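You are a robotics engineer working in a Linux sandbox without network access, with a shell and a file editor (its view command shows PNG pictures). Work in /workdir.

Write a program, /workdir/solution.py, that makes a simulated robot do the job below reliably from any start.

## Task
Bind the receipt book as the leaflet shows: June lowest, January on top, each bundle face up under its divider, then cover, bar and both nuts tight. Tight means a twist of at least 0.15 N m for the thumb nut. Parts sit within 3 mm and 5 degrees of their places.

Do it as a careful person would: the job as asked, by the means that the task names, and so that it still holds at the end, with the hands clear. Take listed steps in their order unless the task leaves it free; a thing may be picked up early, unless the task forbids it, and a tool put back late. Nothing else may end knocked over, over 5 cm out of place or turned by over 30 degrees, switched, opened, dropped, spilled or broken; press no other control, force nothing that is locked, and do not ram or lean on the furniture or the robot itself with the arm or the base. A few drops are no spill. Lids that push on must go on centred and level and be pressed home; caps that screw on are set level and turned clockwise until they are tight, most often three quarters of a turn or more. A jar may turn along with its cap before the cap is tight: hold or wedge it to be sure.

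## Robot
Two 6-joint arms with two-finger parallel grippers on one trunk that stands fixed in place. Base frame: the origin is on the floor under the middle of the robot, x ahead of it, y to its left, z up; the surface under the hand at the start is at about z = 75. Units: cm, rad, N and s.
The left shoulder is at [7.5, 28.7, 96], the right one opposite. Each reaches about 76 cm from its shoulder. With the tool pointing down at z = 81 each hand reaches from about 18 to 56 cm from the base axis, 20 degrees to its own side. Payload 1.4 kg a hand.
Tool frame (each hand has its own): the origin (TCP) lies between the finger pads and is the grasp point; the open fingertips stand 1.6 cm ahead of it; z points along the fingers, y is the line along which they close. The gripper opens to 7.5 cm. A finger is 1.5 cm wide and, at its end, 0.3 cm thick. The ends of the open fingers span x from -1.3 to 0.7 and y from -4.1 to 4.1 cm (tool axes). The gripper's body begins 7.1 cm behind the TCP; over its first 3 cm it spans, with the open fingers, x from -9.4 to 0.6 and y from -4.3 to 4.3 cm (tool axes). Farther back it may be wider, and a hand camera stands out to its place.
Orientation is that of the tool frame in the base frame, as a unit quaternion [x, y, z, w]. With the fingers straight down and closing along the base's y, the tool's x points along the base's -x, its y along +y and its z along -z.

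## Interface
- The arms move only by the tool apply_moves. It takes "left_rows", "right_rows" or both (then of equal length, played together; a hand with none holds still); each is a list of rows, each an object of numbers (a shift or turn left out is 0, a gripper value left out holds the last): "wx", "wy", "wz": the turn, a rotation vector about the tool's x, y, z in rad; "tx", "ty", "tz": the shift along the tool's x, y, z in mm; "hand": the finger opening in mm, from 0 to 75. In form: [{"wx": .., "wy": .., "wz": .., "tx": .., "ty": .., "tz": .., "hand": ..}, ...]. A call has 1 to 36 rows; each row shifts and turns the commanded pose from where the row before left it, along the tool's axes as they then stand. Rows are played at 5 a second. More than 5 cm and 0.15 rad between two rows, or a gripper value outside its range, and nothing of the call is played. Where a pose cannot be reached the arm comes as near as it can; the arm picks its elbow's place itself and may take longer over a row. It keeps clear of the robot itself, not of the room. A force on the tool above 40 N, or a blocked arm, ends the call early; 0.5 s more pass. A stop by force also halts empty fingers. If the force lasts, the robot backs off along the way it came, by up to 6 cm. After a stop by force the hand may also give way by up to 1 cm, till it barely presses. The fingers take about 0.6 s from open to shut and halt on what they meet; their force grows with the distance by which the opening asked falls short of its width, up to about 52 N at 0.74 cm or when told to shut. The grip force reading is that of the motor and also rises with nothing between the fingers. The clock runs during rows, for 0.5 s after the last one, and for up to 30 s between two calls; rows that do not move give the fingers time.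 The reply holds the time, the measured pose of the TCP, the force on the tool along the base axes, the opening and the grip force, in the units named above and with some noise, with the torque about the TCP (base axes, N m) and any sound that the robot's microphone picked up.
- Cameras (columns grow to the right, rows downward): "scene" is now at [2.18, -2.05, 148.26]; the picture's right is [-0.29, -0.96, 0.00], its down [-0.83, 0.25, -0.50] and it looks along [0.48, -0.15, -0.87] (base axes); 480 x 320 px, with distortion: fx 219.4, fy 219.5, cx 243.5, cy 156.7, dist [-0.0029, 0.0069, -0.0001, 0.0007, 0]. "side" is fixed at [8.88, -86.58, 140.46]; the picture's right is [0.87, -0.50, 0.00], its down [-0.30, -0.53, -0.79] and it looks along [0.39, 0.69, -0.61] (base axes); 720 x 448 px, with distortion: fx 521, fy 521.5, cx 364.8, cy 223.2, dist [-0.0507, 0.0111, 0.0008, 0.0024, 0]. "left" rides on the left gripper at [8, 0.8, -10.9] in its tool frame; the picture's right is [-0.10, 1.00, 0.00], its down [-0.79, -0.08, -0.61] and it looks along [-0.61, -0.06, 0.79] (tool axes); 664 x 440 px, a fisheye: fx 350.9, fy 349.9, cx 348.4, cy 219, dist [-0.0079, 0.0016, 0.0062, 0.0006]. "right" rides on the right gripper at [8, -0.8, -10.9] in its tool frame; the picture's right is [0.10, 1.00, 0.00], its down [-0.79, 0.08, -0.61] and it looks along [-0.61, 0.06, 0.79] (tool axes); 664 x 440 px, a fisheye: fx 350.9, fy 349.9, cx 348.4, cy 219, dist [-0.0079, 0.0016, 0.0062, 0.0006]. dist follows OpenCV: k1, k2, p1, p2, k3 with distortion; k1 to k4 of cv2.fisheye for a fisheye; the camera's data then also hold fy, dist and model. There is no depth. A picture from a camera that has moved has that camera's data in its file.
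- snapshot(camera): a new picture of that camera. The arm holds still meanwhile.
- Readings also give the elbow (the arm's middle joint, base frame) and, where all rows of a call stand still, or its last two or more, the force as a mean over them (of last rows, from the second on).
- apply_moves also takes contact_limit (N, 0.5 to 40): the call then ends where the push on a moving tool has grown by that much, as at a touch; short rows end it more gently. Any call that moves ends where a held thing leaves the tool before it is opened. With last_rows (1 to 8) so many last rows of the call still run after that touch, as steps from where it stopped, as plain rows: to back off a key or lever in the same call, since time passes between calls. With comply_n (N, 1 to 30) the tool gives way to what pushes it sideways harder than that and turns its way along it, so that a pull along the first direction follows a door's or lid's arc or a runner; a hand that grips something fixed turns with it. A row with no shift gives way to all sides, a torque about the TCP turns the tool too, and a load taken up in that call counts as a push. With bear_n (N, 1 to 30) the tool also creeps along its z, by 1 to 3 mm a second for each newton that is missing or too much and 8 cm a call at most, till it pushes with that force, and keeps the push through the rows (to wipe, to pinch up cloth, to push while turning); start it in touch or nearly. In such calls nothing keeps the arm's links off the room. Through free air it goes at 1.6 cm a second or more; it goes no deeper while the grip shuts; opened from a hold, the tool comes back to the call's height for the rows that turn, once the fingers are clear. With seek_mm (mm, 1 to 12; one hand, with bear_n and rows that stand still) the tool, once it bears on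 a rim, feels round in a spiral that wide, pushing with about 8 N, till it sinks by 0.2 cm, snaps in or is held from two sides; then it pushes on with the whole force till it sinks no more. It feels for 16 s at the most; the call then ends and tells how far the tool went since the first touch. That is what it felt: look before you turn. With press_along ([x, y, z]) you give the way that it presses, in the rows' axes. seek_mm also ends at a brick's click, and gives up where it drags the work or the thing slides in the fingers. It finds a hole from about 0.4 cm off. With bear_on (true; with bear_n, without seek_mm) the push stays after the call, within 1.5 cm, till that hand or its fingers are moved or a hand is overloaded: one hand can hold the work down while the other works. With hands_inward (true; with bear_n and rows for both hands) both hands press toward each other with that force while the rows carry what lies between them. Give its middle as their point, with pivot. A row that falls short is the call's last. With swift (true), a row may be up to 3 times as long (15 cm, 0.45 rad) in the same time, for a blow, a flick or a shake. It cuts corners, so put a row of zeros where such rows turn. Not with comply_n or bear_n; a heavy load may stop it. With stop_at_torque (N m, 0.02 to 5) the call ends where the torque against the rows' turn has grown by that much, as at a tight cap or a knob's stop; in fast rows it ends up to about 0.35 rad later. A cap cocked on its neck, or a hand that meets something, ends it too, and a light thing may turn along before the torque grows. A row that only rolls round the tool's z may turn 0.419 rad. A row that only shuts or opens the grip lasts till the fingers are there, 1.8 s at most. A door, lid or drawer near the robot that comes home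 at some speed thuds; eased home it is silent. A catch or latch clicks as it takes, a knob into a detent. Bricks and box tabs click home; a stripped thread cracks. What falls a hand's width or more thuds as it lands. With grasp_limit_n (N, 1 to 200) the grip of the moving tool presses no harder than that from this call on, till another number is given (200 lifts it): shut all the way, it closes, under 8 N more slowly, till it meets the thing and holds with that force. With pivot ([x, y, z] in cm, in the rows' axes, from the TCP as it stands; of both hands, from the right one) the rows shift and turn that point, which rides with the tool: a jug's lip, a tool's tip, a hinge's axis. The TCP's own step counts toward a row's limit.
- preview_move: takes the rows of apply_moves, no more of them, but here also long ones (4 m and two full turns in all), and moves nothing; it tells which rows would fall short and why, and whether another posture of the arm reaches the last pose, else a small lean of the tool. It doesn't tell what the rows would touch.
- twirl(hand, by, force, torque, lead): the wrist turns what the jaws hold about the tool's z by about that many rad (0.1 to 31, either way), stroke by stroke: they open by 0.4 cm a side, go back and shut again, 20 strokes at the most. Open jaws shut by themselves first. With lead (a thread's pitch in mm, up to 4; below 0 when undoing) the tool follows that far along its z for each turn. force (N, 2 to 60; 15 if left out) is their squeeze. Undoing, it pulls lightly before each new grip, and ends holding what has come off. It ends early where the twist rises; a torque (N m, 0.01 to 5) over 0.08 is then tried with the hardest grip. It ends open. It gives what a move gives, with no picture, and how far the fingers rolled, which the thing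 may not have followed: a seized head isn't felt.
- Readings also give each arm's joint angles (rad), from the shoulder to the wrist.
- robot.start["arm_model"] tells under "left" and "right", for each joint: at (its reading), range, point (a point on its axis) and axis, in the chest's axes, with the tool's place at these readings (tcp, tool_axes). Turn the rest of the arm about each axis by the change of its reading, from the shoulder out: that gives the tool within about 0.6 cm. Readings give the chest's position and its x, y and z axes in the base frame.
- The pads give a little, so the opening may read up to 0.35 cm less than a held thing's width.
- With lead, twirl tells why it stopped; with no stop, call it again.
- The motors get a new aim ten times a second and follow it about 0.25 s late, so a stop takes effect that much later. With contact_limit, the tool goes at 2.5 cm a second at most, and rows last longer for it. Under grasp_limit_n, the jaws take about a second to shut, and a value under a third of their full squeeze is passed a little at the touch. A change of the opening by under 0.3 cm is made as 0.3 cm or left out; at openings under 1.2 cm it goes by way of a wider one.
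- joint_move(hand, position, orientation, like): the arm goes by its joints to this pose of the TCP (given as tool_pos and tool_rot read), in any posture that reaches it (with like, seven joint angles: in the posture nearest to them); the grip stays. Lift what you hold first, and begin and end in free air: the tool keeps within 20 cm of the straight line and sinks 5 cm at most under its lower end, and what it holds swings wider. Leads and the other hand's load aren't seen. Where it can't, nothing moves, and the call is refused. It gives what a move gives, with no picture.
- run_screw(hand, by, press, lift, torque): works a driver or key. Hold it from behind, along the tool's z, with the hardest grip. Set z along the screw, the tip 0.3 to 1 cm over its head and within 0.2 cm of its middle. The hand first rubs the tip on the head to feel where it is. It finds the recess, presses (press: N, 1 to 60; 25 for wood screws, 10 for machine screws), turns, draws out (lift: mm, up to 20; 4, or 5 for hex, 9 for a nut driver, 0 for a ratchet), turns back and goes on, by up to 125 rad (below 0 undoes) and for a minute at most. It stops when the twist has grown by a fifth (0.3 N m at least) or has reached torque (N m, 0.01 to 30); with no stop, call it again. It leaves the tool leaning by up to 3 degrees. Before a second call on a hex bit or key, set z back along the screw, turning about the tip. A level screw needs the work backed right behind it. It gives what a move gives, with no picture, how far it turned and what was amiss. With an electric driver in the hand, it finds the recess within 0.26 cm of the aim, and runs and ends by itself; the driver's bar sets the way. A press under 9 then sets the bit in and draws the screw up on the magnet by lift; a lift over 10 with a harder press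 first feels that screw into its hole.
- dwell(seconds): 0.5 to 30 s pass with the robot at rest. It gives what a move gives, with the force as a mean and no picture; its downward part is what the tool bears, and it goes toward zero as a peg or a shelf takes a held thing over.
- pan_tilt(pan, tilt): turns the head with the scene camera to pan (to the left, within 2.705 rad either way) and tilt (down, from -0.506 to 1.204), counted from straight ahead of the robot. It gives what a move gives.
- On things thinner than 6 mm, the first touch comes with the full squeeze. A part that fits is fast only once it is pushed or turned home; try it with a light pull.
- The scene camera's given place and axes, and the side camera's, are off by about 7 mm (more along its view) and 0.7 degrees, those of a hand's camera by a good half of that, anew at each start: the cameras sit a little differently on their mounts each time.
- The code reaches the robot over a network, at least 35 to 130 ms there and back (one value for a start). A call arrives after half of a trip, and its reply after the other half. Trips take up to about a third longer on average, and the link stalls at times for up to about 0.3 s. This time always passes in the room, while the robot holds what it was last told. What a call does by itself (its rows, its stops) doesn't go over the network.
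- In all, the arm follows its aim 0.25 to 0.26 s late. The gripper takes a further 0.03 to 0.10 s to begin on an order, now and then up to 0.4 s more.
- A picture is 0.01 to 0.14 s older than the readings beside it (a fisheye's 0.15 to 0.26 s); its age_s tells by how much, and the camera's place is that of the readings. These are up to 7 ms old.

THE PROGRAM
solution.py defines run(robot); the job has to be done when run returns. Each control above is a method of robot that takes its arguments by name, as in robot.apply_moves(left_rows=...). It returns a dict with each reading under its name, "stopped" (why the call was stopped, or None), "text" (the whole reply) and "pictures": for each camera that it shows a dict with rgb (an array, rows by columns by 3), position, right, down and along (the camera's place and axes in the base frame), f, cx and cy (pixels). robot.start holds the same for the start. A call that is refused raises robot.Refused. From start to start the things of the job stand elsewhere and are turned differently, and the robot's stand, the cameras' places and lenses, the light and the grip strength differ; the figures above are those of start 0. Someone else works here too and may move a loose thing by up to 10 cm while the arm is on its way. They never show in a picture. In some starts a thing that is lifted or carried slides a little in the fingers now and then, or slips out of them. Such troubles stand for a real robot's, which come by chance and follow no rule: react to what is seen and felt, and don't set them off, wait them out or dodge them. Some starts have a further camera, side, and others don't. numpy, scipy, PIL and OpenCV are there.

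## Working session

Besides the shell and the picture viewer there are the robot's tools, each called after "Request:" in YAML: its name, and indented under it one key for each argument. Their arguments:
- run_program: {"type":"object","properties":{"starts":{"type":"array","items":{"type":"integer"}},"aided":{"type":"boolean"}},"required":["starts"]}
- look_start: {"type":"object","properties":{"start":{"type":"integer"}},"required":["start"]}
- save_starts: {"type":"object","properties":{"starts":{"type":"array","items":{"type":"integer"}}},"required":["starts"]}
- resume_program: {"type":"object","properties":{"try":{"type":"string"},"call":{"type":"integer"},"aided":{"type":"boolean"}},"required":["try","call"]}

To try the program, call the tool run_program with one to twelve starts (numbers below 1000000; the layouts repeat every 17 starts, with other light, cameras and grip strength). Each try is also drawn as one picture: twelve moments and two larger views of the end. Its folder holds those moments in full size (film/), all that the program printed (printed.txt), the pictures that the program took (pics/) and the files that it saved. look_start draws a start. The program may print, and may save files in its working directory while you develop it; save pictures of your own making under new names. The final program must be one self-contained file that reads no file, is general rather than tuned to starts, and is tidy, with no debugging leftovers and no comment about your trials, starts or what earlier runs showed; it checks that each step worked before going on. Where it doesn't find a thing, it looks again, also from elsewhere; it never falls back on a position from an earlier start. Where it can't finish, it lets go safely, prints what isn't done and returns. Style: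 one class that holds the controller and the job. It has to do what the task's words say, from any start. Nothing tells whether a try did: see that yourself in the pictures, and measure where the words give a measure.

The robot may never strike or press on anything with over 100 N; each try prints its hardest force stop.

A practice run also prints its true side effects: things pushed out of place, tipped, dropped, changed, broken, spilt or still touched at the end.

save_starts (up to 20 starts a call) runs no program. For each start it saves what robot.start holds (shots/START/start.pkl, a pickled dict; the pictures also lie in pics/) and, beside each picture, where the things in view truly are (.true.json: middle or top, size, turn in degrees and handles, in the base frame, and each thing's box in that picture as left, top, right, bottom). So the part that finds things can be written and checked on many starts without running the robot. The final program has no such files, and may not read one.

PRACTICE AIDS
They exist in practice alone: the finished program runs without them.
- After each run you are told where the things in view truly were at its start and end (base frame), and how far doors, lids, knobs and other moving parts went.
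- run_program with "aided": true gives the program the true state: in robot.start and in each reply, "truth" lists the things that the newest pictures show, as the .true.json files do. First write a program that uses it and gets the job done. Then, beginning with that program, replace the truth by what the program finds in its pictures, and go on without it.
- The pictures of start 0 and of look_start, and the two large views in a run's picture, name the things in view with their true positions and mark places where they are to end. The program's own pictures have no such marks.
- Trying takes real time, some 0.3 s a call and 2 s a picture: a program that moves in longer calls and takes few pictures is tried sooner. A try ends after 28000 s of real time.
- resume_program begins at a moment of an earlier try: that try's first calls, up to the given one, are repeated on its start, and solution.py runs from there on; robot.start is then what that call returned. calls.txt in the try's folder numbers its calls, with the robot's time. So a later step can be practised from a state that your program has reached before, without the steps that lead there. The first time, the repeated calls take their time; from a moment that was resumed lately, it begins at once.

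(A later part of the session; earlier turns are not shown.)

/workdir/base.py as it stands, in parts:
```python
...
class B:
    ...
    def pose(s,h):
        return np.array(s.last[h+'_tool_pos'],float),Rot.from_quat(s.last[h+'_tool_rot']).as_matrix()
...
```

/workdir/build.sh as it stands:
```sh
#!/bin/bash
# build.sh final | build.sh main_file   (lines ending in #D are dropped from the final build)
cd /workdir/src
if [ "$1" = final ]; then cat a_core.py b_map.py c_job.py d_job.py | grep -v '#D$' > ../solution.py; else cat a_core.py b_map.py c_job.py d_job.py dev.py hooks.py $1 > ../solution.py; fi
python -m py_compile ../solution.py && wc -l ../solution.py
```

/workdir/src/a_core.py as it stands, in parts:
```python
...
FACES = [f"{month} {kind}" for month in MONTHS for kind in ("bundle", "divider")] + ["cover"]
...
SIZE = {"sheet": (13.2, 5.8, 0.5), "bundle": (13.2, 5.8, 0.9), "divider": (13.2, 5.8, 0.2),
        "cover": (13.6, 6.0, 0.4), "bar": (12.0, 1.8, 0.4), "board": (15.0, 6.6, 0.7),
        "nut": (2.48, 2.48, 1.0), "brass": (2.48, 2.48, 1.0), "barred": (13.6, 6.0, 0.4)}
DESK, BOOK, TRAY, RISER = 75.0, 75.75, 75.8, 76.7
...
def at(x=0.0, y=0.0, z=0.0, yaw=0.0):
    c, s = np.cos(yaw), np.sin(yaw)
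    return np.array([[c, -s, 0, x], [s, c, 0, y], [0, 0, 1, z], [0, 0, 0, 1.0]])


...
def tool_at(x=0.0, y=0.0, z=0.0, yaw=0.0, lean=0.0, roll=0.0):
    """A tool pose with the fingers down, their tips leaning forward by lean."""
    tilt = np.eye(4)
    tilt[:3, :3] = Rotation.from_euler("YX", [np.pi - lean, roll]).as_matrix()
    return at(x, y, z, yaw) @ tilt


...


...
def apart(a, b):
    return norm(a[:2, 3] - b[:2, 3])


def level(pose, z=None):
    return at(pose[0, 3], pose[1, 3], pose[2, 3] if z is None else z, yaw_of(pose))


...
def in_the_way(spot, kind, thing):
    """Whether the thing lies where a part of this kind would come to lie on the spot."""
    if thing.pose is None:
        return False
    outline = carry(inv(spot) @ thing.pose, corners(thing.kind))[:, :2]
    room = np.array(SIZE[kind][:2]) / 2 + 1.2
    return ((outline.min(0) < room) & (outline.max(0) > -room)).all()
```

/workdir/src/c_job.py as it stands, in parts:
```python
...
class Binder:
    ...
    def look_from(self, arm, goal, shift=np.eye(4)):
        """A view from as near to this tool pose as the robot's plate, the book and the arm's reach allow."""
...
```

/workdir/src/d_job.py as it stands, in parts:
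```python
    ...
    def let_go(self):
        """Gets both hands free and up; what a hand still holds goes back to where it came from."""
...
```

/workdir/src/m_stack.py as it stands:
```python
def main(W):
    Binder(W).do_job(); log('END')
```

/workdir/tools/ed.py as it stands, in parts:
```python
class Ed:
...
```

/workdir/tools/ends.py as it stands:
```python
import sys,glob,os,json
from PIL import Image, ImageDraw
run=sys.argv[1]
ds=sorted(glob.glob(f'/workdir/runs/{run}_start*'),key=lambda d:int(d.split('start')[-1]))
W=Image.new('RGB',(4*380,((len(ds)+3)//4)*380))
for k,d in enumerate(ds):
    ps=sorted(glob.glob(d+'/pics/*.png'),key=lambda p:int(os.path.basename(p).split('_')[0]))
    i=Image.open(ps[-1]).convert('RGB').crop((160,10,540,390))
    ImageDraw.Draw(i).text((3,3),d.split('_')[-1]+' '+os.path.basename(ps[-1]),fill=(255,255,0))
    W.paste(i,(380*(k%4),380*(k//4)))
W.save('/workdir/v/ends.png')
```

```bash
cd /workdir; cat tools/ed.py; cp -r src bak/src_ctx10_0; cat > tools/e23.py <<'E'
from ed import Ed
a=Ed('a_core.py'); c=Ed('c_job.py'); d=Ed('d_job.py')
a('''def carry(pose, points):''','''def overhead(x, y):
    """A tool pose from which the hand's camera sees all round this place on the desk."""
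    return tool_at(x, y, TRAY, lean=min(0.3, (x - 33) / 50)) @ at(z=-13.5)


def carry(pose, points):''')
d('''        for x, y in places:
            above = tool_at(x, y, TRAY, lean=min(0.3, (x - 33) / 50)) @ at(z=-13.5)
''','''        for above in (overhead(*place) for place in places):
''')
d('''        for shift in (at(), at(2, 2, 3)):
            view = self.look_from(arm, at(z=5.0) @ level(thing.pose) @ grip, shift)
''','''        close = at(z=5.0) @ level(thing.pose) @ grip
        for goal, shift in ((close, at()), (close, at(2, 2, 3)), (overhead(*thing.pose[:2, 3]), at())):
            view = self.look_from(arm, goal, shift)
''')
d('''        there = [t.name for t in self.things.values() if t.name in FACES and not t.lost and apart(t.pose, found.pose) < 3]
''','''        known = [t for t in self.things.values() if t.name in FACES and not t.lost]
        there = [t.name for t in known if apart(t.pose, found.pose) < 3]
''')
d('for share in (0.12, 0, -0.12) if','for share in (0.03, 0.12, -0.12) if')
d('''        return [spot @ at(z=SIZE[thing.kind][2]) for spot in spots
                if abs(spot[1, 3]) < 15 and not any(in_the_way(spot, thing.kind, t) for t in self.things.values())]
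''','''        farthest = 21 if thing.kind == "bar" else 15
        return [spot @ at(z=SIZE[thing.kind][2]) for spot in spots if abs(spot[1, 3]) < farthest
                and not any(in_the_way(spot, thing.kind, t) for t in self.things.values())]
''')
c('''                ways.append(at(max(0, 26 - way[0, 3]), 0, height - way[2, 3]) @ way)
''','''                off_plate = min(26, *(end[0, 3] + apart(way, end) for end in (start, goal)))
                ways.append(at(max(0, off_plate - way[0, 3]), 0, height - way[2, 3]) @ way)
''')
E
cd tools; python e23.py; cd ..; diff -r src bak/src_ctx10_0 | head -70; ./build.sh m_stack.py; cd tools; cat u4.py; ls /tmp/u4*; time python u4.py > /tmp/u4_new.txt; diff /tmp/u4_old.txt /tmp/u4_new.txt
```

```text
class Ed:
    def __init__(s,f): s.f='/workdir/src/'+f; s.s=open(s.f).read()
    def __call__(s,a,b):
        assert s.s.count(a)==1,(s.s.count(a),a); s.s=s.s.replace(a,b); open(s.f,'w').write(s.s)
    def span(s,a,b,new):
        assert s.s.count(a)==1,(s.s.count(a),a); i=s.s.index(a); j=s.s.index(b,i+1) if b else len(s.s); s.s=s.s[:i]+new+s.s[j:]; open(s.f,'w').write(s.s)
diff -r src/a_core.py bak/src_ctx10_0/a_core.py
112,116d111
< def overhead(x, y):
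<     """A tool pose from which the hand's camera sees all round this place on the desk."""
<     return tool_at(x, y, TRAY, lean=min(0.3, (x - 33) / 50)) @ at(z=-13.5)
< 
< 
diff -r src/c_job.py bak/src_ctx10_0/c_job.py
91,92c91
<                 off_plate = min(26, *(end[0, 3] + apart(way, end) for end in (start, goal)))
<                 ways.append(at(max(0, off_plate - way[0, 3]), 0, height - way[2, 3]) @ way)
---
>                 ways.append(at(max(0, 26 - way[0, 3]), 0, height - way[2, 3]) @ way)
diff -r src/d_job.py bak/src_ctx10_0/d_job.py
8,9c8
<         known = [t for t in self.things.values() if t.name in FACES and not t.lost]
<         there = [t.name for t in known if apart(t.pose, found.pose) < 3]
---
>         there = [t.name for t in self.things.values() if t.name in FACES and not t.lost and apart(t.pose, found.pose) < 3]
49c48,49
<         for above in (overhead(*place) for place in places):
---
>         for x, y in places:
>             above = tool_at(x, y, TRAY, lean=min(0.3, (x - 33) / 50)) @ at(z=-13.5)
129,131c129,130
<         farthest = 21 if thing.kind == "bar" else 15
<         return [spot @ at(z=SIZE[thing.kind][2]) for spot in spots if abs(spot[1, 3]) < farthest
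<                 and not any(in_the_way(spot, thing.kind, t) for t in self.things.values())]
---
>         return [spot @ at(z=SIZE[thing.kind][2]) for spot in spots
>                 if abs(spot[1, 3]) < 15 and not any(in_the_way(spot, thing.kind, t) for t in self.things.values())]
188c187
<             for share in (0.03, 0.12, -0.12) if back < -3 and thing.kind != "nut" else ():
---
>             for share in (0.12, 0, -0.12) if back < -3 and thing.kind != "nut" else ():
224,226c223,224
<         close = at(z=5.0) @ level(thing.pose) @ grip
<         for goal, shift in ((close, at()), (close, at(2, 2, 3)), (overhead(*thing.pose[:2, 3]), at())):
<             view = self.look_from(arm, goal, shift)
---
>         for shift in (at(), at(2, 2, 3)):
>             view = self.look_from(arm, at(z=5.0) @ level(thing.pose) @ grip, shift)
1706 ../solution.py
from ev import *
import time
from multiprocessing import Pool
def one(s):
    st=pickle.load(open(sorted(glob.glob('/workdir/runs/011_start7/state/*'))[0],'rb')); F=Fake('/workdir/runs/011_start7')
    import json
    T={}
    for f in glob.glob('/workdir/shots/%d/pics/*.true.json'%s):
        d=json.load(open(f)); T.update(conv(d if isinstance(d,list) else d.get('things',d)))
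    b=Binder(F); out=[]; t0=time.time()
    for n in ['board']+ORDER:
        k=n.split()[-1]; P=T.get('nut' if k=='nut' else n)
        if n=='near nut' or P is None: P=level(T['board']@at(11,38),76.8)
        b.things[n]=make_thing(n,P)
    b.risers=[level(b.things[n].pose,RISER) for n in FACES]
    for n in ORDER:
        t=b.things[n]; k=t.kind
        while 1:
            try: arm,g,spot=b.plan(t)
            except TypeError: out.append('XX '); break
            sh=(g@at(z=FINGERTIP))[0,3]
            out.append('%s%.0f%s%s'%(arm.side[0],np.degrees(np.arcsin(g[0,2])),"'" if abs(sh)>.1 else '',('>' if spot[2,3]-SIZE[k][2]>76 else '_') if spot is not None else ' '))
            t.pose=spot if spot is not None else b.things['board'].pose
            if spot is None: break
        if k=='nut':
            arm,g,a,e=b.way_to_turn(T['board']@on_posts(t,7.6)); out.append('(%s%.0f %.1f %.1f) '%(arm.side[0],np.degrees(lean_of(g)),a,e))
    return '%2d %s %.0fs'%(s,''.join(out),time.time()-t0)
for r in Pool(2).map(one,(0,1,2,3,5,7,8,9,11,13,16)): print(r)
/tmp/u4_new.txt
/tmp/u4_old.txt
1,11c1,11
<  0 r12 r12 l24>r12 r12 l12>r12 r12 l12>r12 r12 r12 r12 l16>r12 r12 r16 r12 l16_r20 (r28 1.1 -1.1) l20_r16 (r12 1.1 -1.1)  4s
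<  1 r12 r12 r16 r12 r16 r12 l32>r16 r12 r12 r12 l20>r12 r12 r20 r12 l12>r16 (r20 1.1 -1.1) l24>r12 (r12 1.1 -1.1)  3s
<  2 r12 r12 r12 r12 l16 r12 l16 r12 r12 r12 l16 r12 r12 r12 l20 (r12 1.1 -1.1) l12 (r12 1.1 -1.1)  1s
<  3 r16 r12 l12>r16 r12 l12>r16 r12 l12>r16 r12 r12 r12 l12>r12 r12 r12 r12 l16_r20 (r16 1.1 -1.1) l12 (r12 1.1 -1.1)  4s
<  5 r12 r12 r12 r12 r12 r12 l24>r12 r12 r12 r12 l12>r12 r12 r12 r12 l12>r12 (r12 1.1 -1.1) l12>r12 (r12 1.1 -1.1)  3s
<  7 l12 r12 l12 r12 l0 r12 l12 r0 l12 r12 l12 r12 r12 r12 l12 (r12 1.1 -1.1) l12 (r12 1.1 -1.1)  1s
<  8 l12 r12 l12 r12 l12 r12 l12 r12 l12 r12 l12 r12 r12 r12 l12 (l12 1.2 -0.9) l12 (l12 1.4 -0.8)  1s
<  9 l12 r12 l12 r12 l12 r12 l12 r12 l12 r12 l12 r12 r12 r12 l12 (r12 1.1 -1.1) l12 (r12 1.1 -1.1)  1s
< 11 r12 r12 r12 r12 l12>r12 r12 l12>r12 r12 r12 r12 l12>r12 r12 r12 r12 l16_r9 (r12 1.1 -1.1) l16 (r12 1.1 -1.1)  3s
< 13 l16 r12 l16 r12 l16 r12 l16 r12 r12 r12 l16 r12 r12 r12 l20 (r28 1.1 -1.1) l12 (r12 1.1 -1.1)  2s
< 16 l12 r16 l12 l12 l12 r16 l12 r16 l12 r16 l12 r16 r16 r20 l16 (l16 1.1 -1.1) l12 (l12 1.2 -0.9)  2s
---
>  0 r12 r12 l24>r12 r12 l12>r12 r12 l12>r12 r12 r12 r12 l16>r12 r12 r16 r12 l16_r20 (r28 1.1 -1.1) l20_r16 (r12 1.1 -1.1)  8s
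>  1 r12 r12 r16 r12 r16 r12 l32>r16 r12 r12 r12 l20>r12 r12 r20 r12 l12>r16 (r20 1.1 -1.1) l24>r12 (r12 1.1 -1.1)  5s
>  2 r12 r12 r12 r12 l16 r12 l16 r12 r12 r12 l16 r12 r12 r12 l20 (r12 1.1 -1.1) l12 (r12 1.1 -1.1)  2s
>  3 r16 r12 l12>r16 r12 l12>r16 r12 l12>r16 r12 r12 r12 l12>r12 r12 r12 r12 l16_r20 (r16 1.1 -1.1) l12 (r12 1.1 -1.1)  6s
>  5 r12 r12 r12 r12 r12 r12 l24>r12 r12 r12 r12 l12>r12 r12 r12 r12 l12>r12 (r12 1.1 -1.1) l12>r12 (r12 1.1 -1.1)  5s
>  7 l12 r12 l12 r12 l0 r12 l12 r0 l12 r12 l12 r12 r12 r12 l12 (r12 1.1 -1.1) l12 (r12 1.1 -1.1)  2s
>  8 l12 r12 l12 r12 l12 r12 l12 r12 l12 r12 l12 r12 r12 r12 l12 (l12 1.2 -0.9) l12 (l12 1.4 -0.8)  2s
>  9 l12 r12 l12 r12 l12 r12 l12 r12 l12 r12 l12 r12 r12 r12 l12 (r12 1.1 -1.1) l12 (r12 1.1 -1.1)  2s
> 11 r12 r12 r12 r12 l12>r12 r12 l12>r12 r12 r12 r12 l12>r12 r12 r12 r12 l16_r9 (r12 1.1 -1.1) l16 (r12 1.1 -1.1)  4s
> 13 l16 r12 l16 r12 l16 r12 l16 r12 r12 r12 l16 r12 r12 r12 l20 (r28 1.1 -1.1) l12 (r12 1.1 -1.1)  3s
> 16 l12 r16 l12 l12 l12 r16 l12 r16 l12 r16 l12 r16 r16 r20 l16 (l16 1.1 -1.1) l12 (l12 1.2 -0.9)  3s
real	0m23.176s
user	0m42.458s
sys	0m0.210s
```

```bash
cd /workdir; cat > tools/e24.py <<'E'
from ed import Ed
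a=Ed('a_core.py'); c=Ed('c_job.py'); d=Ed('d_job.py')
d('''        for _ in range(9):
            try:
                if thing.lost:
''','''        for attempt in range(9):
            try:
                if attempt:
                    self.let_go()
                if thing.lost:
''')
d('''                self.book_seen_by = None
                self.let_go()
        raise RuntimeError(f"the {name} could not be put in place")''','''                self.book_seen_by = None
        raise RuntimeError(f"the {name} could not be put in place")''')
d('except (RuntimeError, LookupError, self.robot.Refused) as trouble:','except (RuntimeError, LookupError, ValueError, self.robot.Refused) as trouble:')
c('''"""Views from high up, then from all sides of what has been found so far."""''','''"""Views from high up, then from all sides of the back board or, till it is found, of the desk's middle."""''')
E
cd tools; python e24.py; cd ..; ./build.sh final; python tools/lint.py; cp solution.py bak/final_028.py; cp -r src bak/src_ctx10_1; grep -n '#' solution.py | cut -c1-140
```

```text
1573 ../solution.py
undefined []
unused ['run', '_', '__init__']
unused fields []
rows_to no self
tool no self
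discover no self
survey_poses no self
fit_posts no self
self.missing set()
32:# The months' block letters: width against height, and strokes through points of a 5 by 9 grid.
47:# The tool's height on its way over the trays, and over the posts.
51:# Where round the measured place of the posts a part is tried, one after the other.
54:# How far a fitted pose may stray from the expected one (shifts, then turns).
63:# An arm's errors: joint offsets, sag of shoulder and elbow, its own mount, its camera's mount.
66:# How far each link trails its command, and the part of that which the readings miss (rad).
69:# The joints' stiffness (N cm a rad).
71:# The plate that carries the arms.
75:# ---------------------------------------------------------------- poses and kinematics
259:# ---------------------------------------------------------------- what things look like
382:# ---------------------------------------------------------------- pictures
623:# ---------------------------------------------------------------- calibration and naming
749:    # ------------------------------------------------------------ moving
842:    # ------------------------------------------------------------ looking
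948:        # In doubt, a sheet is the one that is known to lie there.
959:            # The book's yellow and orange dividers look brassy too.
1002:    # ------------------------------------------------------------ taking and putting
1258:    # ------------------------------------------------------------ the book
1330:            # A part that the posts have pushed askew between the pads would soon spring out.
1366:    # ------------------------------------------------------------ the nuts
1452:    # ------------------------------------------------------------ the job
1558:            # The second nut squeezes the stack further, which may leave the first one slack.
```

Request:
run_program:
  starts: [124,125,126,127,128,129,130,131,132,133,134,135]

```text
start 124: the program ran to its end; ended at 1990 s after 1211 calls; force stops 0; side effects: none; picture: runs/028_start124/film.png
truly, at the start (base frame, cm): posted back board middle [45.5, -17.0, 79.7], turned -90.0 degrees; purple receipt bundle middle [33.4, 4.0, 77.1], turned -90.0 degrees; purple divider middle [49.6, -38.3, 76.8], turned -90.0 degrees; blue receipt bundle middle [49.8, -4.4, 77.1], turned -90.0 degrees; blue divider middle [33.2, -29.9, 76.8], turned -90.0 degrees; green receipt bundle middle [33.4, 12.4, 77.1], turned -90.0 degrees; green divider middle [49.6, -46.7, 76.8], turned -90.0 degrees; yellow receipt bundle middle [49.8, 12.4, 77.1], turned -90.0 degrees; yellow divider middle [33.2, -46.7, 76.8], turned -90.0 degrees; orange receipt bundle middle [33.4, -4.4, 77.1], turned -90.0 degrees; orange divider middle [49.6, -29.9, 76.8], turned -90.0 degrees; pink receipt bundle middle [49.8, 4.0, 77.1], turned -90.0 degrees; pink divider middle [33.2, -38.3, 76.8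], turned -90.0 degrees; book cover middle [50.2, -55.1, 76.9], turned -90.0 degrees; press bar middle [33.8, -55.1, 76.9], turned -90.0 degrees; thumb nut middle [36.7, 20.8, 76.6], turned -90.0 degrees
truly, at the end (base frame, cm): posted back board middle [45.0, -17.2, 79.7], turned -94.0 degrees; purple receipt bundle middle [45.6, -17.1, 76.2], turned -93.0 degrees; purple divider middle [44.9, -17.2, 76.8], turned -93.0 degrees; blue receipt bundle middle [45.5, -17.2, 77.3], turned -93.0 degrees; blue divider middle [44.9, -17.1, 77.8], turned -93.0 degrees; green receipt bundle middle [45.6, -17.3, 78.3], turned -93.0 degrees; green divider middle [45.0, -17.2, 78.9], turned -93.0 degrees; yellow receipt bundle middle [45.5, -17.2, 79.4], turned -93.0 degrees; yellow divider middle [44.9, -17.2, 79.9], turned -93.0 degrees; orange receipt bundle middle [45.6, -17.2, 80.4], turned -93.0 degrees; orange divider middle [44.9, -17.2, 81.0], turned -93.0 degrees; pink receipt bundle middle [45.6, -17.2, 81.5], turned -93.0 degrees; pink divider middle [44.9, -17.2, 82.1], turned -94.0 degrees; book cover middle [45.5, -17.3, 82.4], turned -94.0 degrees; press bar middle [45.6, -15.3, 82.8], turned -94.0 degrees; thumb nut middle [49.7, -15.6, 83.8], turned 116.0 degrees
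Starting over with the far nut: the left hand was stopped: stopped in row 9 (left hand): the held thing left the tool; the commanded pose is now the measured one.
Starting over with the far nut: the left hand was stopped: stopped in row 22 (left hand): the held thing left the tool; the commanded pose is now the measured one.
Starting over with the near nut: the right hand was stopped: stopped in row 7 (right hand): the held thing left the tool; the commanded pose is now the measured one.
Starting over with the near nut: the right hand was stopped: stopped in row 11 (right hand): the held thing left the tool; the commanded pose is now the measured one.

start 125: the program ran to its end; ended at 1575 s after 942 calls; force stops 0; side effects: none; picture: runs/028_start125/film.png
truly, at the start (base frame, cm): posted back board middle [40.5, -7.0, 79.7], turned -90.0 degrees; purple receipt bundle middle [27.7, 14.3, 77.1], turned -87.0 degrees; purple divider middle [44.6, -28.3, 76.8], turned -90.0 degrees; blue receipt bundle middle [44.4, 6.6, 77.1], turned -87.0 degrees; blue divider middle [28.2, -19.9, 76.8], turned -90.0 degrees; green receipt bundle middle [27.3, 22.7, 77.1], turned -87.0 degrees; green divider middle [44.6, -36.7, 76.8], turned -90.0 degrees; yellow receipt bundle middle [43.7, 23.4, 77.1], turned -87.0 degrees; yellow divider middle [28.2, -36.7, 76.8], turned -90.0 degrees; orange receipt bundle middle [28.0, 5.9, 77.1], turned -87.0 degrees; orange divider middle [44.6, -19.9, 76.8], turned -90.0 degrees; pink receipt bundle middle [44.0, 15.0, 77.1], turned -87.0 degrees; pink divider middle [28.2, -28.3, 76.8], turned -90.0 degrees; book cover middle [45.2, -45.1, 76.9], turned -90.0 degrees; press bar middle [28.8, -45.1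, 76.9], turned -90.0 degrees; thumb nut middle [30.1, 31.2, 76.6], turned -87.0 degrees
truly, at the end (base frame, cm): posted back board middle [40.4, -7.0, 79.7], turned -92.0 degrees; purple receipt bundle middle [41.0, -7.0, 76.2], turned -92.0 degrees; purple divider middle [40.4, -7.0, 76.8], turned -92.0 degrees; blue receipt bundle middle [40.9, -7.1, 77.3], turned -92.0 degrees; blue divider middle [40.2, -7.0, 77.8], turned -92.0 degrees; green receipt bundle middle [40.8, -7.0, 78.4], turned -92.0 degrees; green divider middle [40.2, -7.0, 78.9], turned -92.0 degrees; yellow receipt bundle middle [40.8, -7.0, 79.4], turned -92.0 degrees; yellow divider middle [40.3, -7.1, 79.9], turned -92.0 degrees; orange receipt bundle middle [40.8, -7.0, 80.5], turned -92.0 degrees; orange divider middle [40.2, -7.1, 81.0], turned -92.0 degrees; pink receipt bundle middle [40.9, -7.0, 81.6], turned -92.0 degrees; pink divider middle [40.3, -7.0, 82.1], turned -92.0 degrees; book cover middle [40.8, -7.0, 82.4], turned -91.0 degrees; press bar middle [41.0, -5.2, 82.8], turned -92.0 degrees; thumb nut middle [44.9, -5.4, 83.8], turned -145.0 degrees
Starting over with the cover: the right hand was stopped: stopped in row 5 (right hand): the held thing left the tool; the commanded pose is now the measured one.
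Starting over with the bar: the right hand was stopped: stopped in row 5 (right hand): the held thing left the tool; the commanded pose is now the measured one.

start 126: the program ran to its end; ended at 1541 s after 908 calls; force stops 0; side effects: none; picture: runs/028_start126/film.png
truly, at the start (base frame, cm): posted back board middle [35.5, -2.0, 79.7], turned -90.0 degrees; purple receipt bundle middle [23.6, 18.7, 77.1], turned -90.0 degrees; purple divider middle [39.6, -23.3, 76.8], turned -90.0 degrees; blue receipt bundle middle [39.9, 10.2, 77.1], turned -90.0 degrees; blue divider middle [23.2, -14.9, 76.8], turned -90.0 degrees; green receipt bundle middle [23.6, 27.1, 77.1], turned -90.0 degrees; green divider middle [39.6, -31.7, 76.8], turned -90.0 degrees; yellow receipt bundle middle [40.0, 27.0, 77.1], turned -90.0 degrees; yellow divider middle [23.2, -31.7, 76.8], turned -90.0 degrees; orange receipt bundle middle [23.5, 10.3, 77.1], turned -90.0 degrees; orange divider middle [39.6, -14.9, 76.8], turned -90.0 degrees; pink receipt bundle middle [40.0, 18.6, 77.1], turned -90.0 degrees; pink divider middle [23.2, -23.3, 76.8], turned -90.0 degrees; book cover middle [40.2, -40.1, 76.9], turned -90.0 degrees; press bar middle [23.8, -40.1, 76.9], turned -90.0 degrees; thumb nut middle [26.9, 35.5, 76.6], turned -90.0 degrees
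truly, at the end (base frame, cm): posted back board middle [35.3, -2.2, 79.7], turned -93.0 degrees; purple receipt bundle middle [35.9, -2.1, 76.2], turned -93.0 degrees; purple divider middle [35.3, -2.2, 76.8], turned -93.0 degrees; blue receipt bundle middle [35.8, -2.1, 77.3], turned -93.0 degrees; blue divider middle [35.2, -2.1, 77.8], turned -93.0 degrees; green receipt bundle middle [35.9, -2.2, 78.3], turned -92.0 degrees; green divider middle [35.3, -2.2, 78.9], turned -93.0 degrees; yellow receipt bundle middle [35.9, -2.1, 79.4], turned -93.0 degrees; yellow divider middle [35.2, -2.2, 79.9], turned -93.0 degrees; orange receipt bundle middle [35.9, -2.2, 80.4], turned -93.0 degrees; orange divider middle [35.3, -2.1, 81.0], turned -93.0 degrees; pink receipt bundle middle [35.9, -2.2, 81.5], turned -92.0 degrees; pink divider middle [35.1, -2.2, 82.1], turned -93.0 degrees; book cover middle [35.9, -2.3, 82.4], turned -93.0 degrees; press bar middle [36.0, -0.3, 82.8], turned -93.0 degrees; thumb nut middle [31.9, -0.2, 83.8], turned 107.0 degrees
Starting over with the April bundle: the left hand was stopped: stopped in row 6 (left hand): the held thing left the tool; the commanded pose is now the measured one.
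Starting over with the far nut: the left hand was stopped: stopped in row 13 (left hand): the held thing left the tool; the commanded pose is now the measured one.

start 127: the program ran to its end; ended at 1535 s after 921 calls; force stops 0; side effects: none; picture: runs/028_start127/film.png
truly, at the start (base frame, cm): posted back board middle [40.5, 3.0, 79.7], turned -90.0 degrees; purple receipt bundle middle [28.2, 25.7, 77.1], turned -95.0 degrees; purple divider middle [44.6, -18.3, 76.8], turned -90.0 degrees; blue receipt bundle middle [43.8, 15.9, 77.1], turned -95.0 degrees; blue divider middle [28.2, -9.9, 76.8], turned -90.0 degrees; green receipt bundle middle [28.9, 34.1, 77.1], turned -95.0 degrees; green divider middle [44.6, -26.7, 76.8], turned -90.0 degrees; yellow receipt bundle middle [45.3, 32.6, 77.1], turned -95.0 degrees; yellow divider middle [28.2, -26.7, 76.8], turned -90.0 degrees; orange receipt bundle middle [27.4, 17.3, 77.1], turned -95.0 degrees; orange divider middle [44.6, -9.9, 76.8], turned -90.0 degrees; pink receipt bundle middle [44.5, 24.2, 77.1], turned -95.0 degrees; pink divider middle [28.2, -18.3, 76.8], turned -90.0 degrees; book cover middle [45.2, -35.1, 76.9], turned -90.0 degrees; press bar middle [28.8, -35.1, 76.9], turned -90.0 degrees; thumb nut middle [32.9, 42.2, 76.6], turned -95.0 degrees
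truly, at the end (base frame, cm): posted back board middle [40.8, 3.3, 79.7], turned -91.0 degrees; purple receipt bundle middle [41.4, 3.3, 76.2], turned -91.0 degrees; purple divider middle [40.8, 3.2, 76.8], turned -91.0 degrees; blue receipt bundle middle [41.3, 3.4, 77.3], turned -91.0 degrees; blue divider middle [40.7, 3.4, 77.8], turned -91.0 degrees; green receipt bundle middle [41.4, 3.4, 78.3], turned -91.0 degrees; green divider middle [40.8, 3.2, 78.9], turned -91.0 degrees; yellow receipt bundle middle [41.4, 3.3, 79.4], turned -91.0 degrees; yellow divider middle [40.7, 3.3, 79.9], turned -91.0 degrees; orange receipt bundle middle [41.4, 3.3, 80.4], turned -91.0 degrees; orange divider middle [40.8, 3.3, 81.0], turned -91.0 degrees; pink receipt bundle middle [41.4, 3.4, 81.5], turned -91.0 degrees; pink divider middle [40.6, 3.3, 82.1], turned -91.0 degrees; book cover middle [41.3, 3.3, 82.4], turned -91.0 degrees; press bar middle [41.4, 5.1, 82.8], turned -91.0 degrees; thumb nut middle [37.3, 5.2, 83.8], turned 98.0 degrees
Starting over with the far nut: the fingers missed the far nut.

start 128: the program ran to its end; ended at 1542 s after 891 calls; force stops 0; side effects: none; picture: runs/028_start128/film.png
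truly, at the start (base frame, cm): posted back board middle [40.5, -2.0, 79.7], turned -90.0 degrees; purple receipt bundle middle [28.4, 18.5, 77.1], turned -91.0 degrees; purple divider middle [44.6, -23.3, 76.8], turned -90.0 degrees; blue receipt bundle middle [44.7, 9.7, 77.1], turned -91.0 degrees; blue divider middle [28.2, -14.9, 76.8], turned -90.0 degrees; green receipt bundle middle [28.6, 26.8, 77.1], turned -91.0 degrees; green divider middle [44.6, -31.7, 76.8], turned -90.0 degrees; yellow receipt bundle middle [45.0, 26.5, 77.1], turned -91.0 degrees; yellow divider middle [28.2, -31.7, 76.8], turned -90.0 degrees; orange receipt bundle middle [28.3, 10.1, 77.1], turned -91.0 degrees; orange divider middle [44.6, -14.9, 76.8], turned -90.0 degrees; pink receipt bundle middle [44.8, 18.1, 77.1], turned -91.0 degrees; pink divider middle [28.2, -23.3, 76.8], turned -90.0 degrees; book cover middle [45.2, -40.1, 76.9], turned -90.0 degrees; press bar middle [28.8, -40.1, 76.9], turned -90.0 degrees; thumb nut middle [32.0, 35.2, 76.6], turned -91.0 degrees
truly, at the end (base frame, cm): posted back board middle [40.3, -2.2, 79.7], turned -93.0 degrees; purple receipt bundle middle [40.8, -2.1, 76.2], turned -93.0 degrees; purple divider middle [40.1, -2.2, 76.8], turned -93.0 degrees; blue receipt bundle middle [40.7, -2.3, 77.3], turned -93.0 degrees; blue divider middle [40.1, -2.3, 77.8], turned -93.0 degrees; green receipt bundle middle [40.7, -2.1, 78.3], turned -93.0 degrees; green divider middle [40.2, -2.1, 78.9], turned -93.0 degrees; yellow receipt bundle middle [40.8, -2.2, 79.4], turned -93.0 degrees; yellow divider middle [40.2, -2.2, 79.9], turned -93.0 degrees; orange receipt bundle middle [40.8, -2.2, 80.4], turned -93.0 degrees; orange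 divider middle [40.1, -2.2, 81.0], turned -92.0 degrees; pink receipt bundle middle [40.8, -2.3, 81.5], turned -92.0 degrees; pink divider middle [40.1, -2.2, 82.1], turned -92.0 degrees; book cover middle [40.7, -2.1, 82.4], turned -93.0 degrees; press bar middle [40.9, -0.3, 82.8], turned -93.0 degrees; thumb nut middle [36.9, -0.2, 83.8], turned 104.0 degrees

start 129: the program ran to its end; ended at 1035 s after 729 calls; force stops 0; side effects: none; picture: runs/028_start129/film.png
truly, at the start (base frame, cm): posted back board middle [40.5, -7.0, 79.7], turned -90.0 degrees; purple receipt bundle middle [27.3, 14.7, 77.1], turned -89.0 degrees; purple divider middle [44.6, -28.3, 76.8], turned -90.0 degrees; blue receipt bundle middle [43.8, 6.5, 77.1], turned -89.0 degrees; blue divider middle [28.2, -19.9, 76.8], turned -90.0 degrees; green receipt bundle middle [27.2, 23.1, 77.1], turned -89.0 degrees; green divider middle [44.6, -36.7, 76.8], turned -90.0 degrees; yellow receipt bundle middle [43.6, 23.3, 77.1], turned -89.0 degrees; yellow divider middle [28.2, -36.7, 76.8], turned -90.0 degrees; orange receipt bundle middle [27.4, 6.3, 77.1], turned -89.0 degrees; orange divider middle [44.6, -19.9, 76.8], turned -90.0 degrees; pink receipt bundle middle [43.7, 14.9, 77.1], turned -89.0 degrees; pink divider middle [28.2, -28.3, 76.8], turned -90.0 degrees; book cover middle [45.2, -45.1, 76.9], turned -90.0 degrees; press bar middle [28.8, -45.1, 76.9], turned -90.0 degrees; thumb nut middle [30.3, 31.5, 76.6], turned -89.0 degrees
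truly, at the end (base frame, cm): posted back board middle [40.7, -6.9, 79.7], turned -90.0 degrees; purple receipt bundle middle [41.3, -6.9, 76.2], turned -90.0 degrees; purple divider middle [40.5, -6.9, 76.8], turned -91.0 degrees; blue receipt bundle middle [41.1, -6.9, 77.3], turned -91.0 degrees; blue divider middle [40.6, -6.9, 77.9], turned -90.0 degrees; green receipt bundle middle [41.3, -6.8, 78.4], turned -90.0 degrees; green divider middle [40.7, -6.9, 79.0], turned -90.0 degrees; yellow receipt bundle middle [41.2, -6.9, 79.5], turned -91.0 degrees; yellow divider middle [40.5, -7.0, 80.1], turned -90.0 degrees; orange receipt bundle middle [41.3, -6.9, 80.6], turned -91.0 degrees; orange divider middle [40.7, -6.9, 81.2], turned -90.0 degrees; pink receipt bundle middle [41.3, -7.0, 81.7], turned -90.0 degrees; pink divider middle [40.6, -6.9, 82.3], turned -91.0 degrees; book cover middle [41.3, -6.9, 82.6], turned -90.0 degrees; press bar middle [28.8, -45.1, 76.9], turned -90.0 degrees; thumb nut middle [30.3, 31.5, 76.6], turned -89.0 degrees
Stopped: the cover was not found. Not done: cover, bar, far nut, near nut.

start 130: the program ran to its end; ended at 1589 s after 925 calls; force stops 0; side effects: none; picture: runs/028_start130/film.png
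truly, at the start (base frame, cm): posted back board middle [40.5, -12.0, 79.7], turned -90.0 degrees; purple receipt bundle middle [28.8, 9.3, 77.1], turned -90.0 degrees; purple divider middle [44.6, -33.3, 76.8], turned -90.0 degrees; blue receipt bundle middle [45.2, 0.9, 77.1], turned -90.0 degrees; blue divider middle [28.2, -24.9, 76.8], turned -90.0 degrees; green receipt bundle middle [28.8, 17.7, 77.1], turned -90.0 degrees; green divider middle [44.6, -41.7, 76.8], turned -90.0 degrees; yellow receipt bundle middle [45.2, 17.7, 77.1], turned -90.0 degrees; yellow divider middle [28.2, -41.7, 76.8], turned -90.0 degrees; orange receipt bundle middle [28.8, 0.9, 77.1], turned -90.0 degrees; orange divider middle [44.6, -24.9, 76.8], turned -90.0 degrees; pink receipt bundle middle [45.2, 9.3, 77.1], turned -90.0 degrees; pink divider middle [28.2, -33.3, 76.8], turned -90.0 degrees; book cover middle [45.2, -50.1, 76.9], turned -90.0 degrees; press bar middle [28.8, -50.1, 76.9], turned -90.0 degrees; thumb nut middle [32.0, 26.1, 76.6], turned -90.0 degrees
truly, at the end (base frame, cm): posted back board middle [40.2, -12.1, 79.7], turned -93.0 degrees; purple receipt bundle middle [40.8, -12.0, 76.2], turned -93.0 degrees; purple divider middle [40.2, -12.1, 76.8], turned -93.0 degrees; blue receipt bundle middle [40.7, -12.0, 77.3], turned -93.0 degrees; blue divider middle [40.1, -12.0, 77.8], turned -93.0 degrees; green receipt bundle middle [40.8, -12.0, 78.3], turned -93.0 degrees; green divider middle [40.2, -12.1, 78.9], turned -93.0 degrees; yellow receipt bundle middle [40.7, -12.0, 79.4], turned -93.0 degrees; yellow divider middle [40.1, -12.1, 79.9], turned -93.0 degrees; orange receipt bundle middle [40.8, -12.0, 80.5], turned -93.0 degrees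; orange divider middle [40.1, -12.1, 81.0], turned -93.0 degrees; pink receipt bundle middle [40.7, -12.0, 81.6], turned -94.0 degrees; pink divider middle [40.1, -12.0, 82.1], turned -94.0 degrees; book cover middle [40.8, -12.0, 82.4], turned -93.0 degrees; press bar middle [40.8, -10.2, 82.8], turned -93.0 degrees; thumb nut middle [36.8, -10.1, 83.8], turned -103.0 degrees
Starting over with the far nut: the left hand was stopped: stopped in row 7 (left hand): the held thing left the tool; the commanded pose is now the measured one.

start 131: the program ran to its end; ended at 1662 s after 974 calls; force stops 0; side effects: none; picture: runs/028_start131/film.png
truly, at the start (base frame, cm): posted back board middle [45.5, -7.0, 79.7], turned -90.0 degrees; purple receipt bundle middle [34.4, 13.9, 77.1], turned -86.0 degrees; purple divider middle [49.6, -28.3, 76.8], turned -90.0 degrees; blue receipt bundle middle [51.4, 6.8, 77.1], turned -86.0 degrees; blue divider middle [33.2, -19.9, 76.8], turned -90.0 degrees; green receipt bundle middle [33.7, 22.3, 77.1], turned -86.0 degrees; green divider middle [49.6, -36.7, 76.8], turned -90.0 degrees; yellow receipt bundle middle [50.1, 23.6, 77.1], turned -86.0 degrees; yellow divider middle [33.2, -36.7, 76.8], turned -90.0 degrees; orange receipt bundle middle [35.0, 5.6, 77.1], turned -86.0 degrees; orange divider middle [49.6, -19.9, 76.8], turned -90.0 degrees; pink receipt bundle middle [50.7, 15.2, 77.1], turned -86.0 degrees; pink divider middle [33.2, -28.3, 76.8], turned -90.0 degrees; book cover middle [50.2, -45.1, 76.9], turned -90.0 degrees; press bar middle [33.8, -45.1, 76.9], turned -90.0 degrees; thumb nut middle [56.4, 31.5, 76.6], turned 101.0 degrees
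truly, at the end (base frame, cm): posted back board middle [45.3, -7.2, 79.7], turned -93.0 degrees; purple receipt bundle middle [45.9, -7.1, 76.2], turned -93.0 degrees; purple divider middle [45.2, -7.1, 76.8], turned -92.0 degrees; blue receipt bundle middle [45.8, -7.2, 77.3], turned -92.0 degrees; blue divider middle [45.1, -7.2, 77.8], turned -92.0 degrees; green receipt bundle middle [45.8, -7.2, 78.3], turned -92.0 degrees; green divider middle [45.2, -7.1, 78.9], turned -93.0 degrees; yellow receipt bundle middle [45.7, -7.3, 79.4], turned -93.0 degrees; yellow divider middle [45.1, -7.2, 79.9], turned -93.0 degrees; orange receipt bundle middle [45.8, -7.2, 80.4], turned -93.0 degrees; orange divider middle [45.1, -7.2, 81.0], turned -93.0 degrees; pink receipt bundle middle [45.8, -7.2, 81.5], turned -93.0 degrees; pink divider middle [45.2, -7.2, 82.1], turned -93.0 degrees; book cover middle [45.8, -7.2, 82.4], turned -93.0 degrees; press bar middle [45.9, -5.4, 82.8], turned -93.0 degrees; thumb nut middle [49.9, -5.6, 83.8], turned 0.0 degrees

start 132: the program ran to its end; ended at 1525 s after 872 calls; force stops 0; side effects: none; picture: runs/028_start132/film.png
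truly, at the start (base frame, cm): posted back board middle [45.5, -2.0, 79.7], turned -90.0 degrees; purple receipt bundle middle [34.9, 19.3, 77.1], turned -91.0 degrees; purple divider middle [49.6, -23.3, 76.8], turned -90.0 degrees; blue receipt bundle middle [51.2, 10.7, 77.1], turned -91.0 degrees; blue divider middle [33.2, -14.9, 76.8], turned -90.0 degrees; green receipt bundle middle [35.0, 27.7, 77.1], turned -91.0 degrees; green divider middle [49.6, -31.7, 76.8], turned -90.0 degrees; yellow receipt bundle middle [51.4, 27.5, 77.1], turned -91.0 degrees; yellow divider middle [33.2, -31.7, 76.8], turned -90.0 degrees; orange receipt bundle middle [34.8, 10.9, 77.1], turned -91.0 degrees; orange divider middle [49.6, -14.9, 76.8], turned -90.0 degrees; pink receipt bundle middle [51.3, 19.1, 77.1], turned -91.0 degrees; pink divider middle [33.2, -23.3, 76.8], turned -90.0 degrees; book cover middle [50.2, -40.1, 76.9], turned -90.0 degrees; press bar middle [33.8, -40.1, 76.9], turned -90.0 degrees; thumb nut middle [57.3, 35.3, 76.6], turned 128.0 degrees
truly, at the end (base frame, cm): posted back board middle [45.2, -2.1, 79.7], turned -92.0 degrees; purple receipt bundle middle [45.8, -2.2, 76.2], turned -92.0 degrees; purple divider middle [45.2, -2.1, 76.8], turned -92.0 degrees; blue receipt bundle middle [45.7, -2.2, 77.3], turned -92.0 degrees; blue divider middle [45.2, -2.1, 77.8], turned -92.0 degrees; green receipt bundle middle [45.7, -2.2, 78.4], turned -92.0 degrees; green divider middle [45.1, -2.1, 78.9], turned -91.0 degrees; yellow receipt bundle middle [45.7, -2.2, 79.4], turned -92.0 degrees; yellow divider middle [45.1, -2.1, 79.9], turned -91.0 degrees; orange receipt bundle middle [45.8, -2.2, 80.4], turned -91.0 degrees; orange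 divider middle [45.1, -2.1, 81.0], turned -91.0 degrees; pink receipt bundle middle [45.7, -2.2, 81.5], turned -92.0 degrees; pink divider middle [45.1, -2.2, 82.1], turned -92.0 degrees; book cover middle [45.7, -2.2, 82.4], turned -92.0 degrees; press bar middle [45.8, -0.3, 82.8], turned -92.0 degrees; thumb nut middle [49.8, -0.5, 83.8], turned 96.0 degrees

start 133: the program ran to its end; ended at 1696 s after 966 calls; force stops 0; side effects: none; picture: runs/028_start133/film.png
truly, at the start (base frame, cm): posted back board middle [45.5, -2.0, 79.7], turned -90.0 degrees; purple receipt bundle middle [32.5, 19.6, 77.1], turned -93.0 degrees; purple divider middle [49.6, -23.3, 76.8], turned -90.0 degrees; blue receipt bundle middle [48.4, 10.3, 77.1], turned -93.0 degrees; blue divider middle [33.2, -14.9, 76.8], turned -90.0 degrees; green receipt bundle middle [32.9, 28.0, 77.1], turned -93.0 degrees; green divider middle [49.6, -31.7, 76.8], turned -90.0 degrees; yellow receipt bundle middle [49.3, 27.1, 77.1], turned -93.0 degrees; yellow divider middle [33.2, -31.7, 76.8], turned -90.0 degrees; orange receipt bundle middle [32.0, 11.2, 77.1], turned -93.0 degrees; orange divider middle [49.6, -14.9, 76.8], turned -90.0 degrees; pink receipt bundle middle [48.8, 18.7, 77.1], turned -93.0 degrees; pink divider middle [33.2, -23.3, 76.8], turned -90.0 degrees; book cover middle [50.2, -40.1, 76.9], turned -90.0 degrees; press bar middle [33.8, -40.1, 76.9], turned -90.0 degrees; thumb nut middle [36.6, 36.2, 76.6], turned -93.0 degrees
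truly, at the end (base frame, cm): posted back board middle [45.2, -1.8, 79.7], turned -91.0 degrees; purple receipt bundle middle [45.7, -1.9, 76.2], turned -91.0 degrees; purple divider middle [45.2, -1.8, 76.8], turned -91.0 degrees; blue receipt bundle middle [45.8, -1.9, 77.3], turned -91.0 degrees; blue divider middle [45.1, -1.9, 77.8], turned -91.0 degrees; green receipt bundle middle [45.7, -1.8, 78.3], turned -91.0 degrees; green divider middle [45.1, -1.8, 78.9], turned -91.0 degrees; yellow receipt bundle middle [45.6, -1.8, 79.4], turned -92.0 degrees; yellow divider middle [45.0, -1.9, 79.9], turned -92.0 degrees; orange receipt bundle middle [45.6, -1.8, 80.5], turned -92.0 degrees; orange divider middle [45.2, -1.8, 81.0], turned -91.0 degrees; pink receipt bundle middle [45.8, -1.8, 81.6], turned -91.0 degrees; pink divider middle [45.0, -1.8, 82.1], turned -92.0 degrees; book cover middle [45.6, -1.8, 82.4], turned -91.0 degrees; press bar middle [45.8, 0.0, 82.8], turned -91.0 degrees; thumb nut middle [41.8, 0.0, 83.8], turned -141.0 degrees
Starting over with the cover: the right hand was stopped: stopped in row 5 (right hand): the held thing left the tool; the commanded pose is now the measured one.

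start 134: the program ran to its end; ended at 1509 s after 913 calls; force stops 0; side effects: none; picture: runs/028_start134/film.png
truly, at the start (base frame, cm): posted back board middle [40.5, -12.0, 79.7], turned -90.0 degrees; purple receipt bundle middle [28.3, 8.2, 77.1], turned -90.0 degrees; purple divider middle [44.6, -33.3, 76.8], turned -90.0 degrees; blue receipt bundle middle [44.7, -0.3, 77.1], turned -90.0 degrees; blue divider middle [28.2, -24.9, 76.8], turned -90.0 degrees; green receipt bundle middle [28.4, 16.6, 77.1], turned -90.0 degrees; green divider middle [44.6, -41.7, 76.8], turned -90.0 degrees; yellow receipt bundle middle [44.8, 16.5, 77.1], turned -90.0 degrees; yellow divider middle [28.2, -41.7, 76.8], turned -90.0 degrees; orange receipt bundle middle [28.3, -0.2, 77.1], turned -90.0 degrees; orange divider middle [44.6, -24.9, 76.8], turned -90.0 degrees; pink receipt bundle middle [44.7, 8.1, 77.1], turned -90.0 degrees; pink divider middle [28.2, -33.3, 76.8], turned -90.0 degrees; book cover middle [45.2, -50.1, 76.9], turned -90.0 degrees; press bar middle [28.8, -50.1, 76.9], turned -90.0 degrees; thumb nut middle [31.6, 25.0, 76.6], turned -90.0 degrees
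truly, at the end (base frame, cm): posted back board middle [40.2, -12.1, 79.7], turned -92.0 degrees; purple receipt bundle middle [40.8, -12.2, 76.2], turned -92.0 degrees; purple divider middle [40.1, -12.2, 76.8], turned -92.0 degrees; blue receipt bundle middle [40.7, -12.2, 77.3], turned -92.0 degrees; blue divider middle [40.1, -12.1, 77.8], turned -92.0 degrees; green receipt bundle middle [40.8, -12.2, 78.3], turned -93.0 degrees; green divider middle [40.2, -12.2, 78.9], turned -93.0 degrees; yellow receipt bundle middle [40.7, -12.2, 79.4], turned -93.0 degrees; yellow divider middle [40.2, -12.2, 79.9], turned -93.0 degrees; orange receipt bundle middle [40.8, -12.2, 80.4], turned -92.0 degrees; orange divider middle [40.2, -12.1, 81.0], turned -92.0 degrees; pink receipt bundle middle [40.7, -12.1, 81.5], turned -92.0 degrees; pink divider middle [40.0, -12.1, 82.1], turned -92.0 degrees; book cover middle [40.8, -12.1, 82.4], turned -92.0 degrees; press bar middle [40.7, -10.3, 82.8], turned -92.0 degrees; thumb nut middle [36.8, -10.2, 83.8], turned 125.0 degrees
Starting over with the March bundle: the left hand was stopped: stopped in row 5 (left hand): the held thing left the tool; the commanded pose is now the measured one.

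start 135: the program ran to its end; ended at 1561 s after 939 calls; force stops 0; side effects: none; picture: runs/028_start135/film.png
truly, at the start (base frame, cm): posted back board middle [45.5, 3.0, 79.7], turned -90.0 degrees; purple receipt bundle middle [33.5, 23.4, 77.1], turned -88.0 degrees; purple divider middle [49.6, -18.3, 76.8], turned -90.0 degrees; blue receipt bundle middle [50.2, 15.6, 77.1], turned -88.0 degrees; blue divider middle [33.2, -9.9, 76.8], turned -90.0 degrees; green receipt bundle middle [33.2, 31.8, 77.1], turned -88.0 degrees; green divider middle [49.6, -26.7, 76.8], turned -90.0 degrees; yellow receipt bundle middle [49.6, 32.4, 77.1], turned -88.0 degrees; yellow divider middle [33.2, -26.7, 76.8], turned -90.0 degrees; orange receipt bundle middle [33.8, 15.0, 77.1], turned -88.0 degrees; orange divider middle [49.6, -9.9, 76.8], turned -90.0 degrees; pink receipt bundle middle [49.9, 24.0, 77.1], turned -88.0 degrees; pink divider middle [33.2, -18.3, 76.8], turned -90.0 degrees; book cover middle [50.2, -35.1, 76.9], turned -90.0 degrees; press bar middle [33.8, -35.1, 76.9], turned -90.0 degrees; thumb nut middle [36.0, 40.3, 76.6], turned -88.0 degrees
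truly, at the end (base frame, cm): posted back board middle [45.5, 3.0, 79.7], turned -92.0 degrees; purple receipt bundle middle [45.9, 3.0, 76.2], turned -92.0 degrees; purple divider middle [45.4, 3.1, 76.8], turned -92.0 degrees; blue receipt bundle middle [46.0, 3.1, 77.3], turned -92.0 degrees; blue divider middle [45.4, 3.0, 77.8], turned -92.0 degrees; green receipt bundle middle [46.0, 3.1, 78.3], turned -92.0 degrees; green divider middle [45.4, 3.1, 78.9], turned -92.0 degrees; yellow receipt bundle middle [45.9, 3.1, 79.4], turned -92.0 degrees; yellow divider middle [45.4, 3.0, 79.9], turned -91.0 degrees; orange receipt bundle middle [46.0, 3.0, 80.4], turned -91.0 degrees; orange divider middle [45.3, 3.0, 81.0], turned -91.0 degrees; pink receipt bundle middle [46.0, 3.0, 81.5], turned -91.0 degrees; pink divider middle [45.3, 3.1, 82.1], turned -92.0 degrees; book cover middle [46.0, 3.1, 82.4], turned -92.0 degrees; press bar middle [46.0, 4.9, 82.8], turned -91.0 degrees; thumb nut middle [42.0, 5.0, 83.8], turned 106.0 degrees
Starting over with the April divider: the April divider did not go onto the posts.
```

```bash
cd /workdir; ls runs/028_start129/pics/*.png | xargs -n1 basename | sort -n | tail -56 | sed 's/.png//' | tr '\n' ' '; python tools/ends.py 028
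```

```text
532_right 543_right 552_right 558_right 561_right 564_right 576_right 592_right 598_right 601_right 605_right 608_right 611_right 615_left 619_right 622_right 626_right 630_left 634_right 638_left 643_right 647_left 651_right 654_right 658_left 663_right 667_left 671_right 675_left 679_right 684_left 688_right 692_left 696_right 700_left 703_left 708_right 711_right 715_left 719_right 723_left 727_right 731_left 735_left 739_right 742_right 746_left 750_right 754_left 758_right 763_left 766_left 770_right 773_right 777_left 781_right 
```

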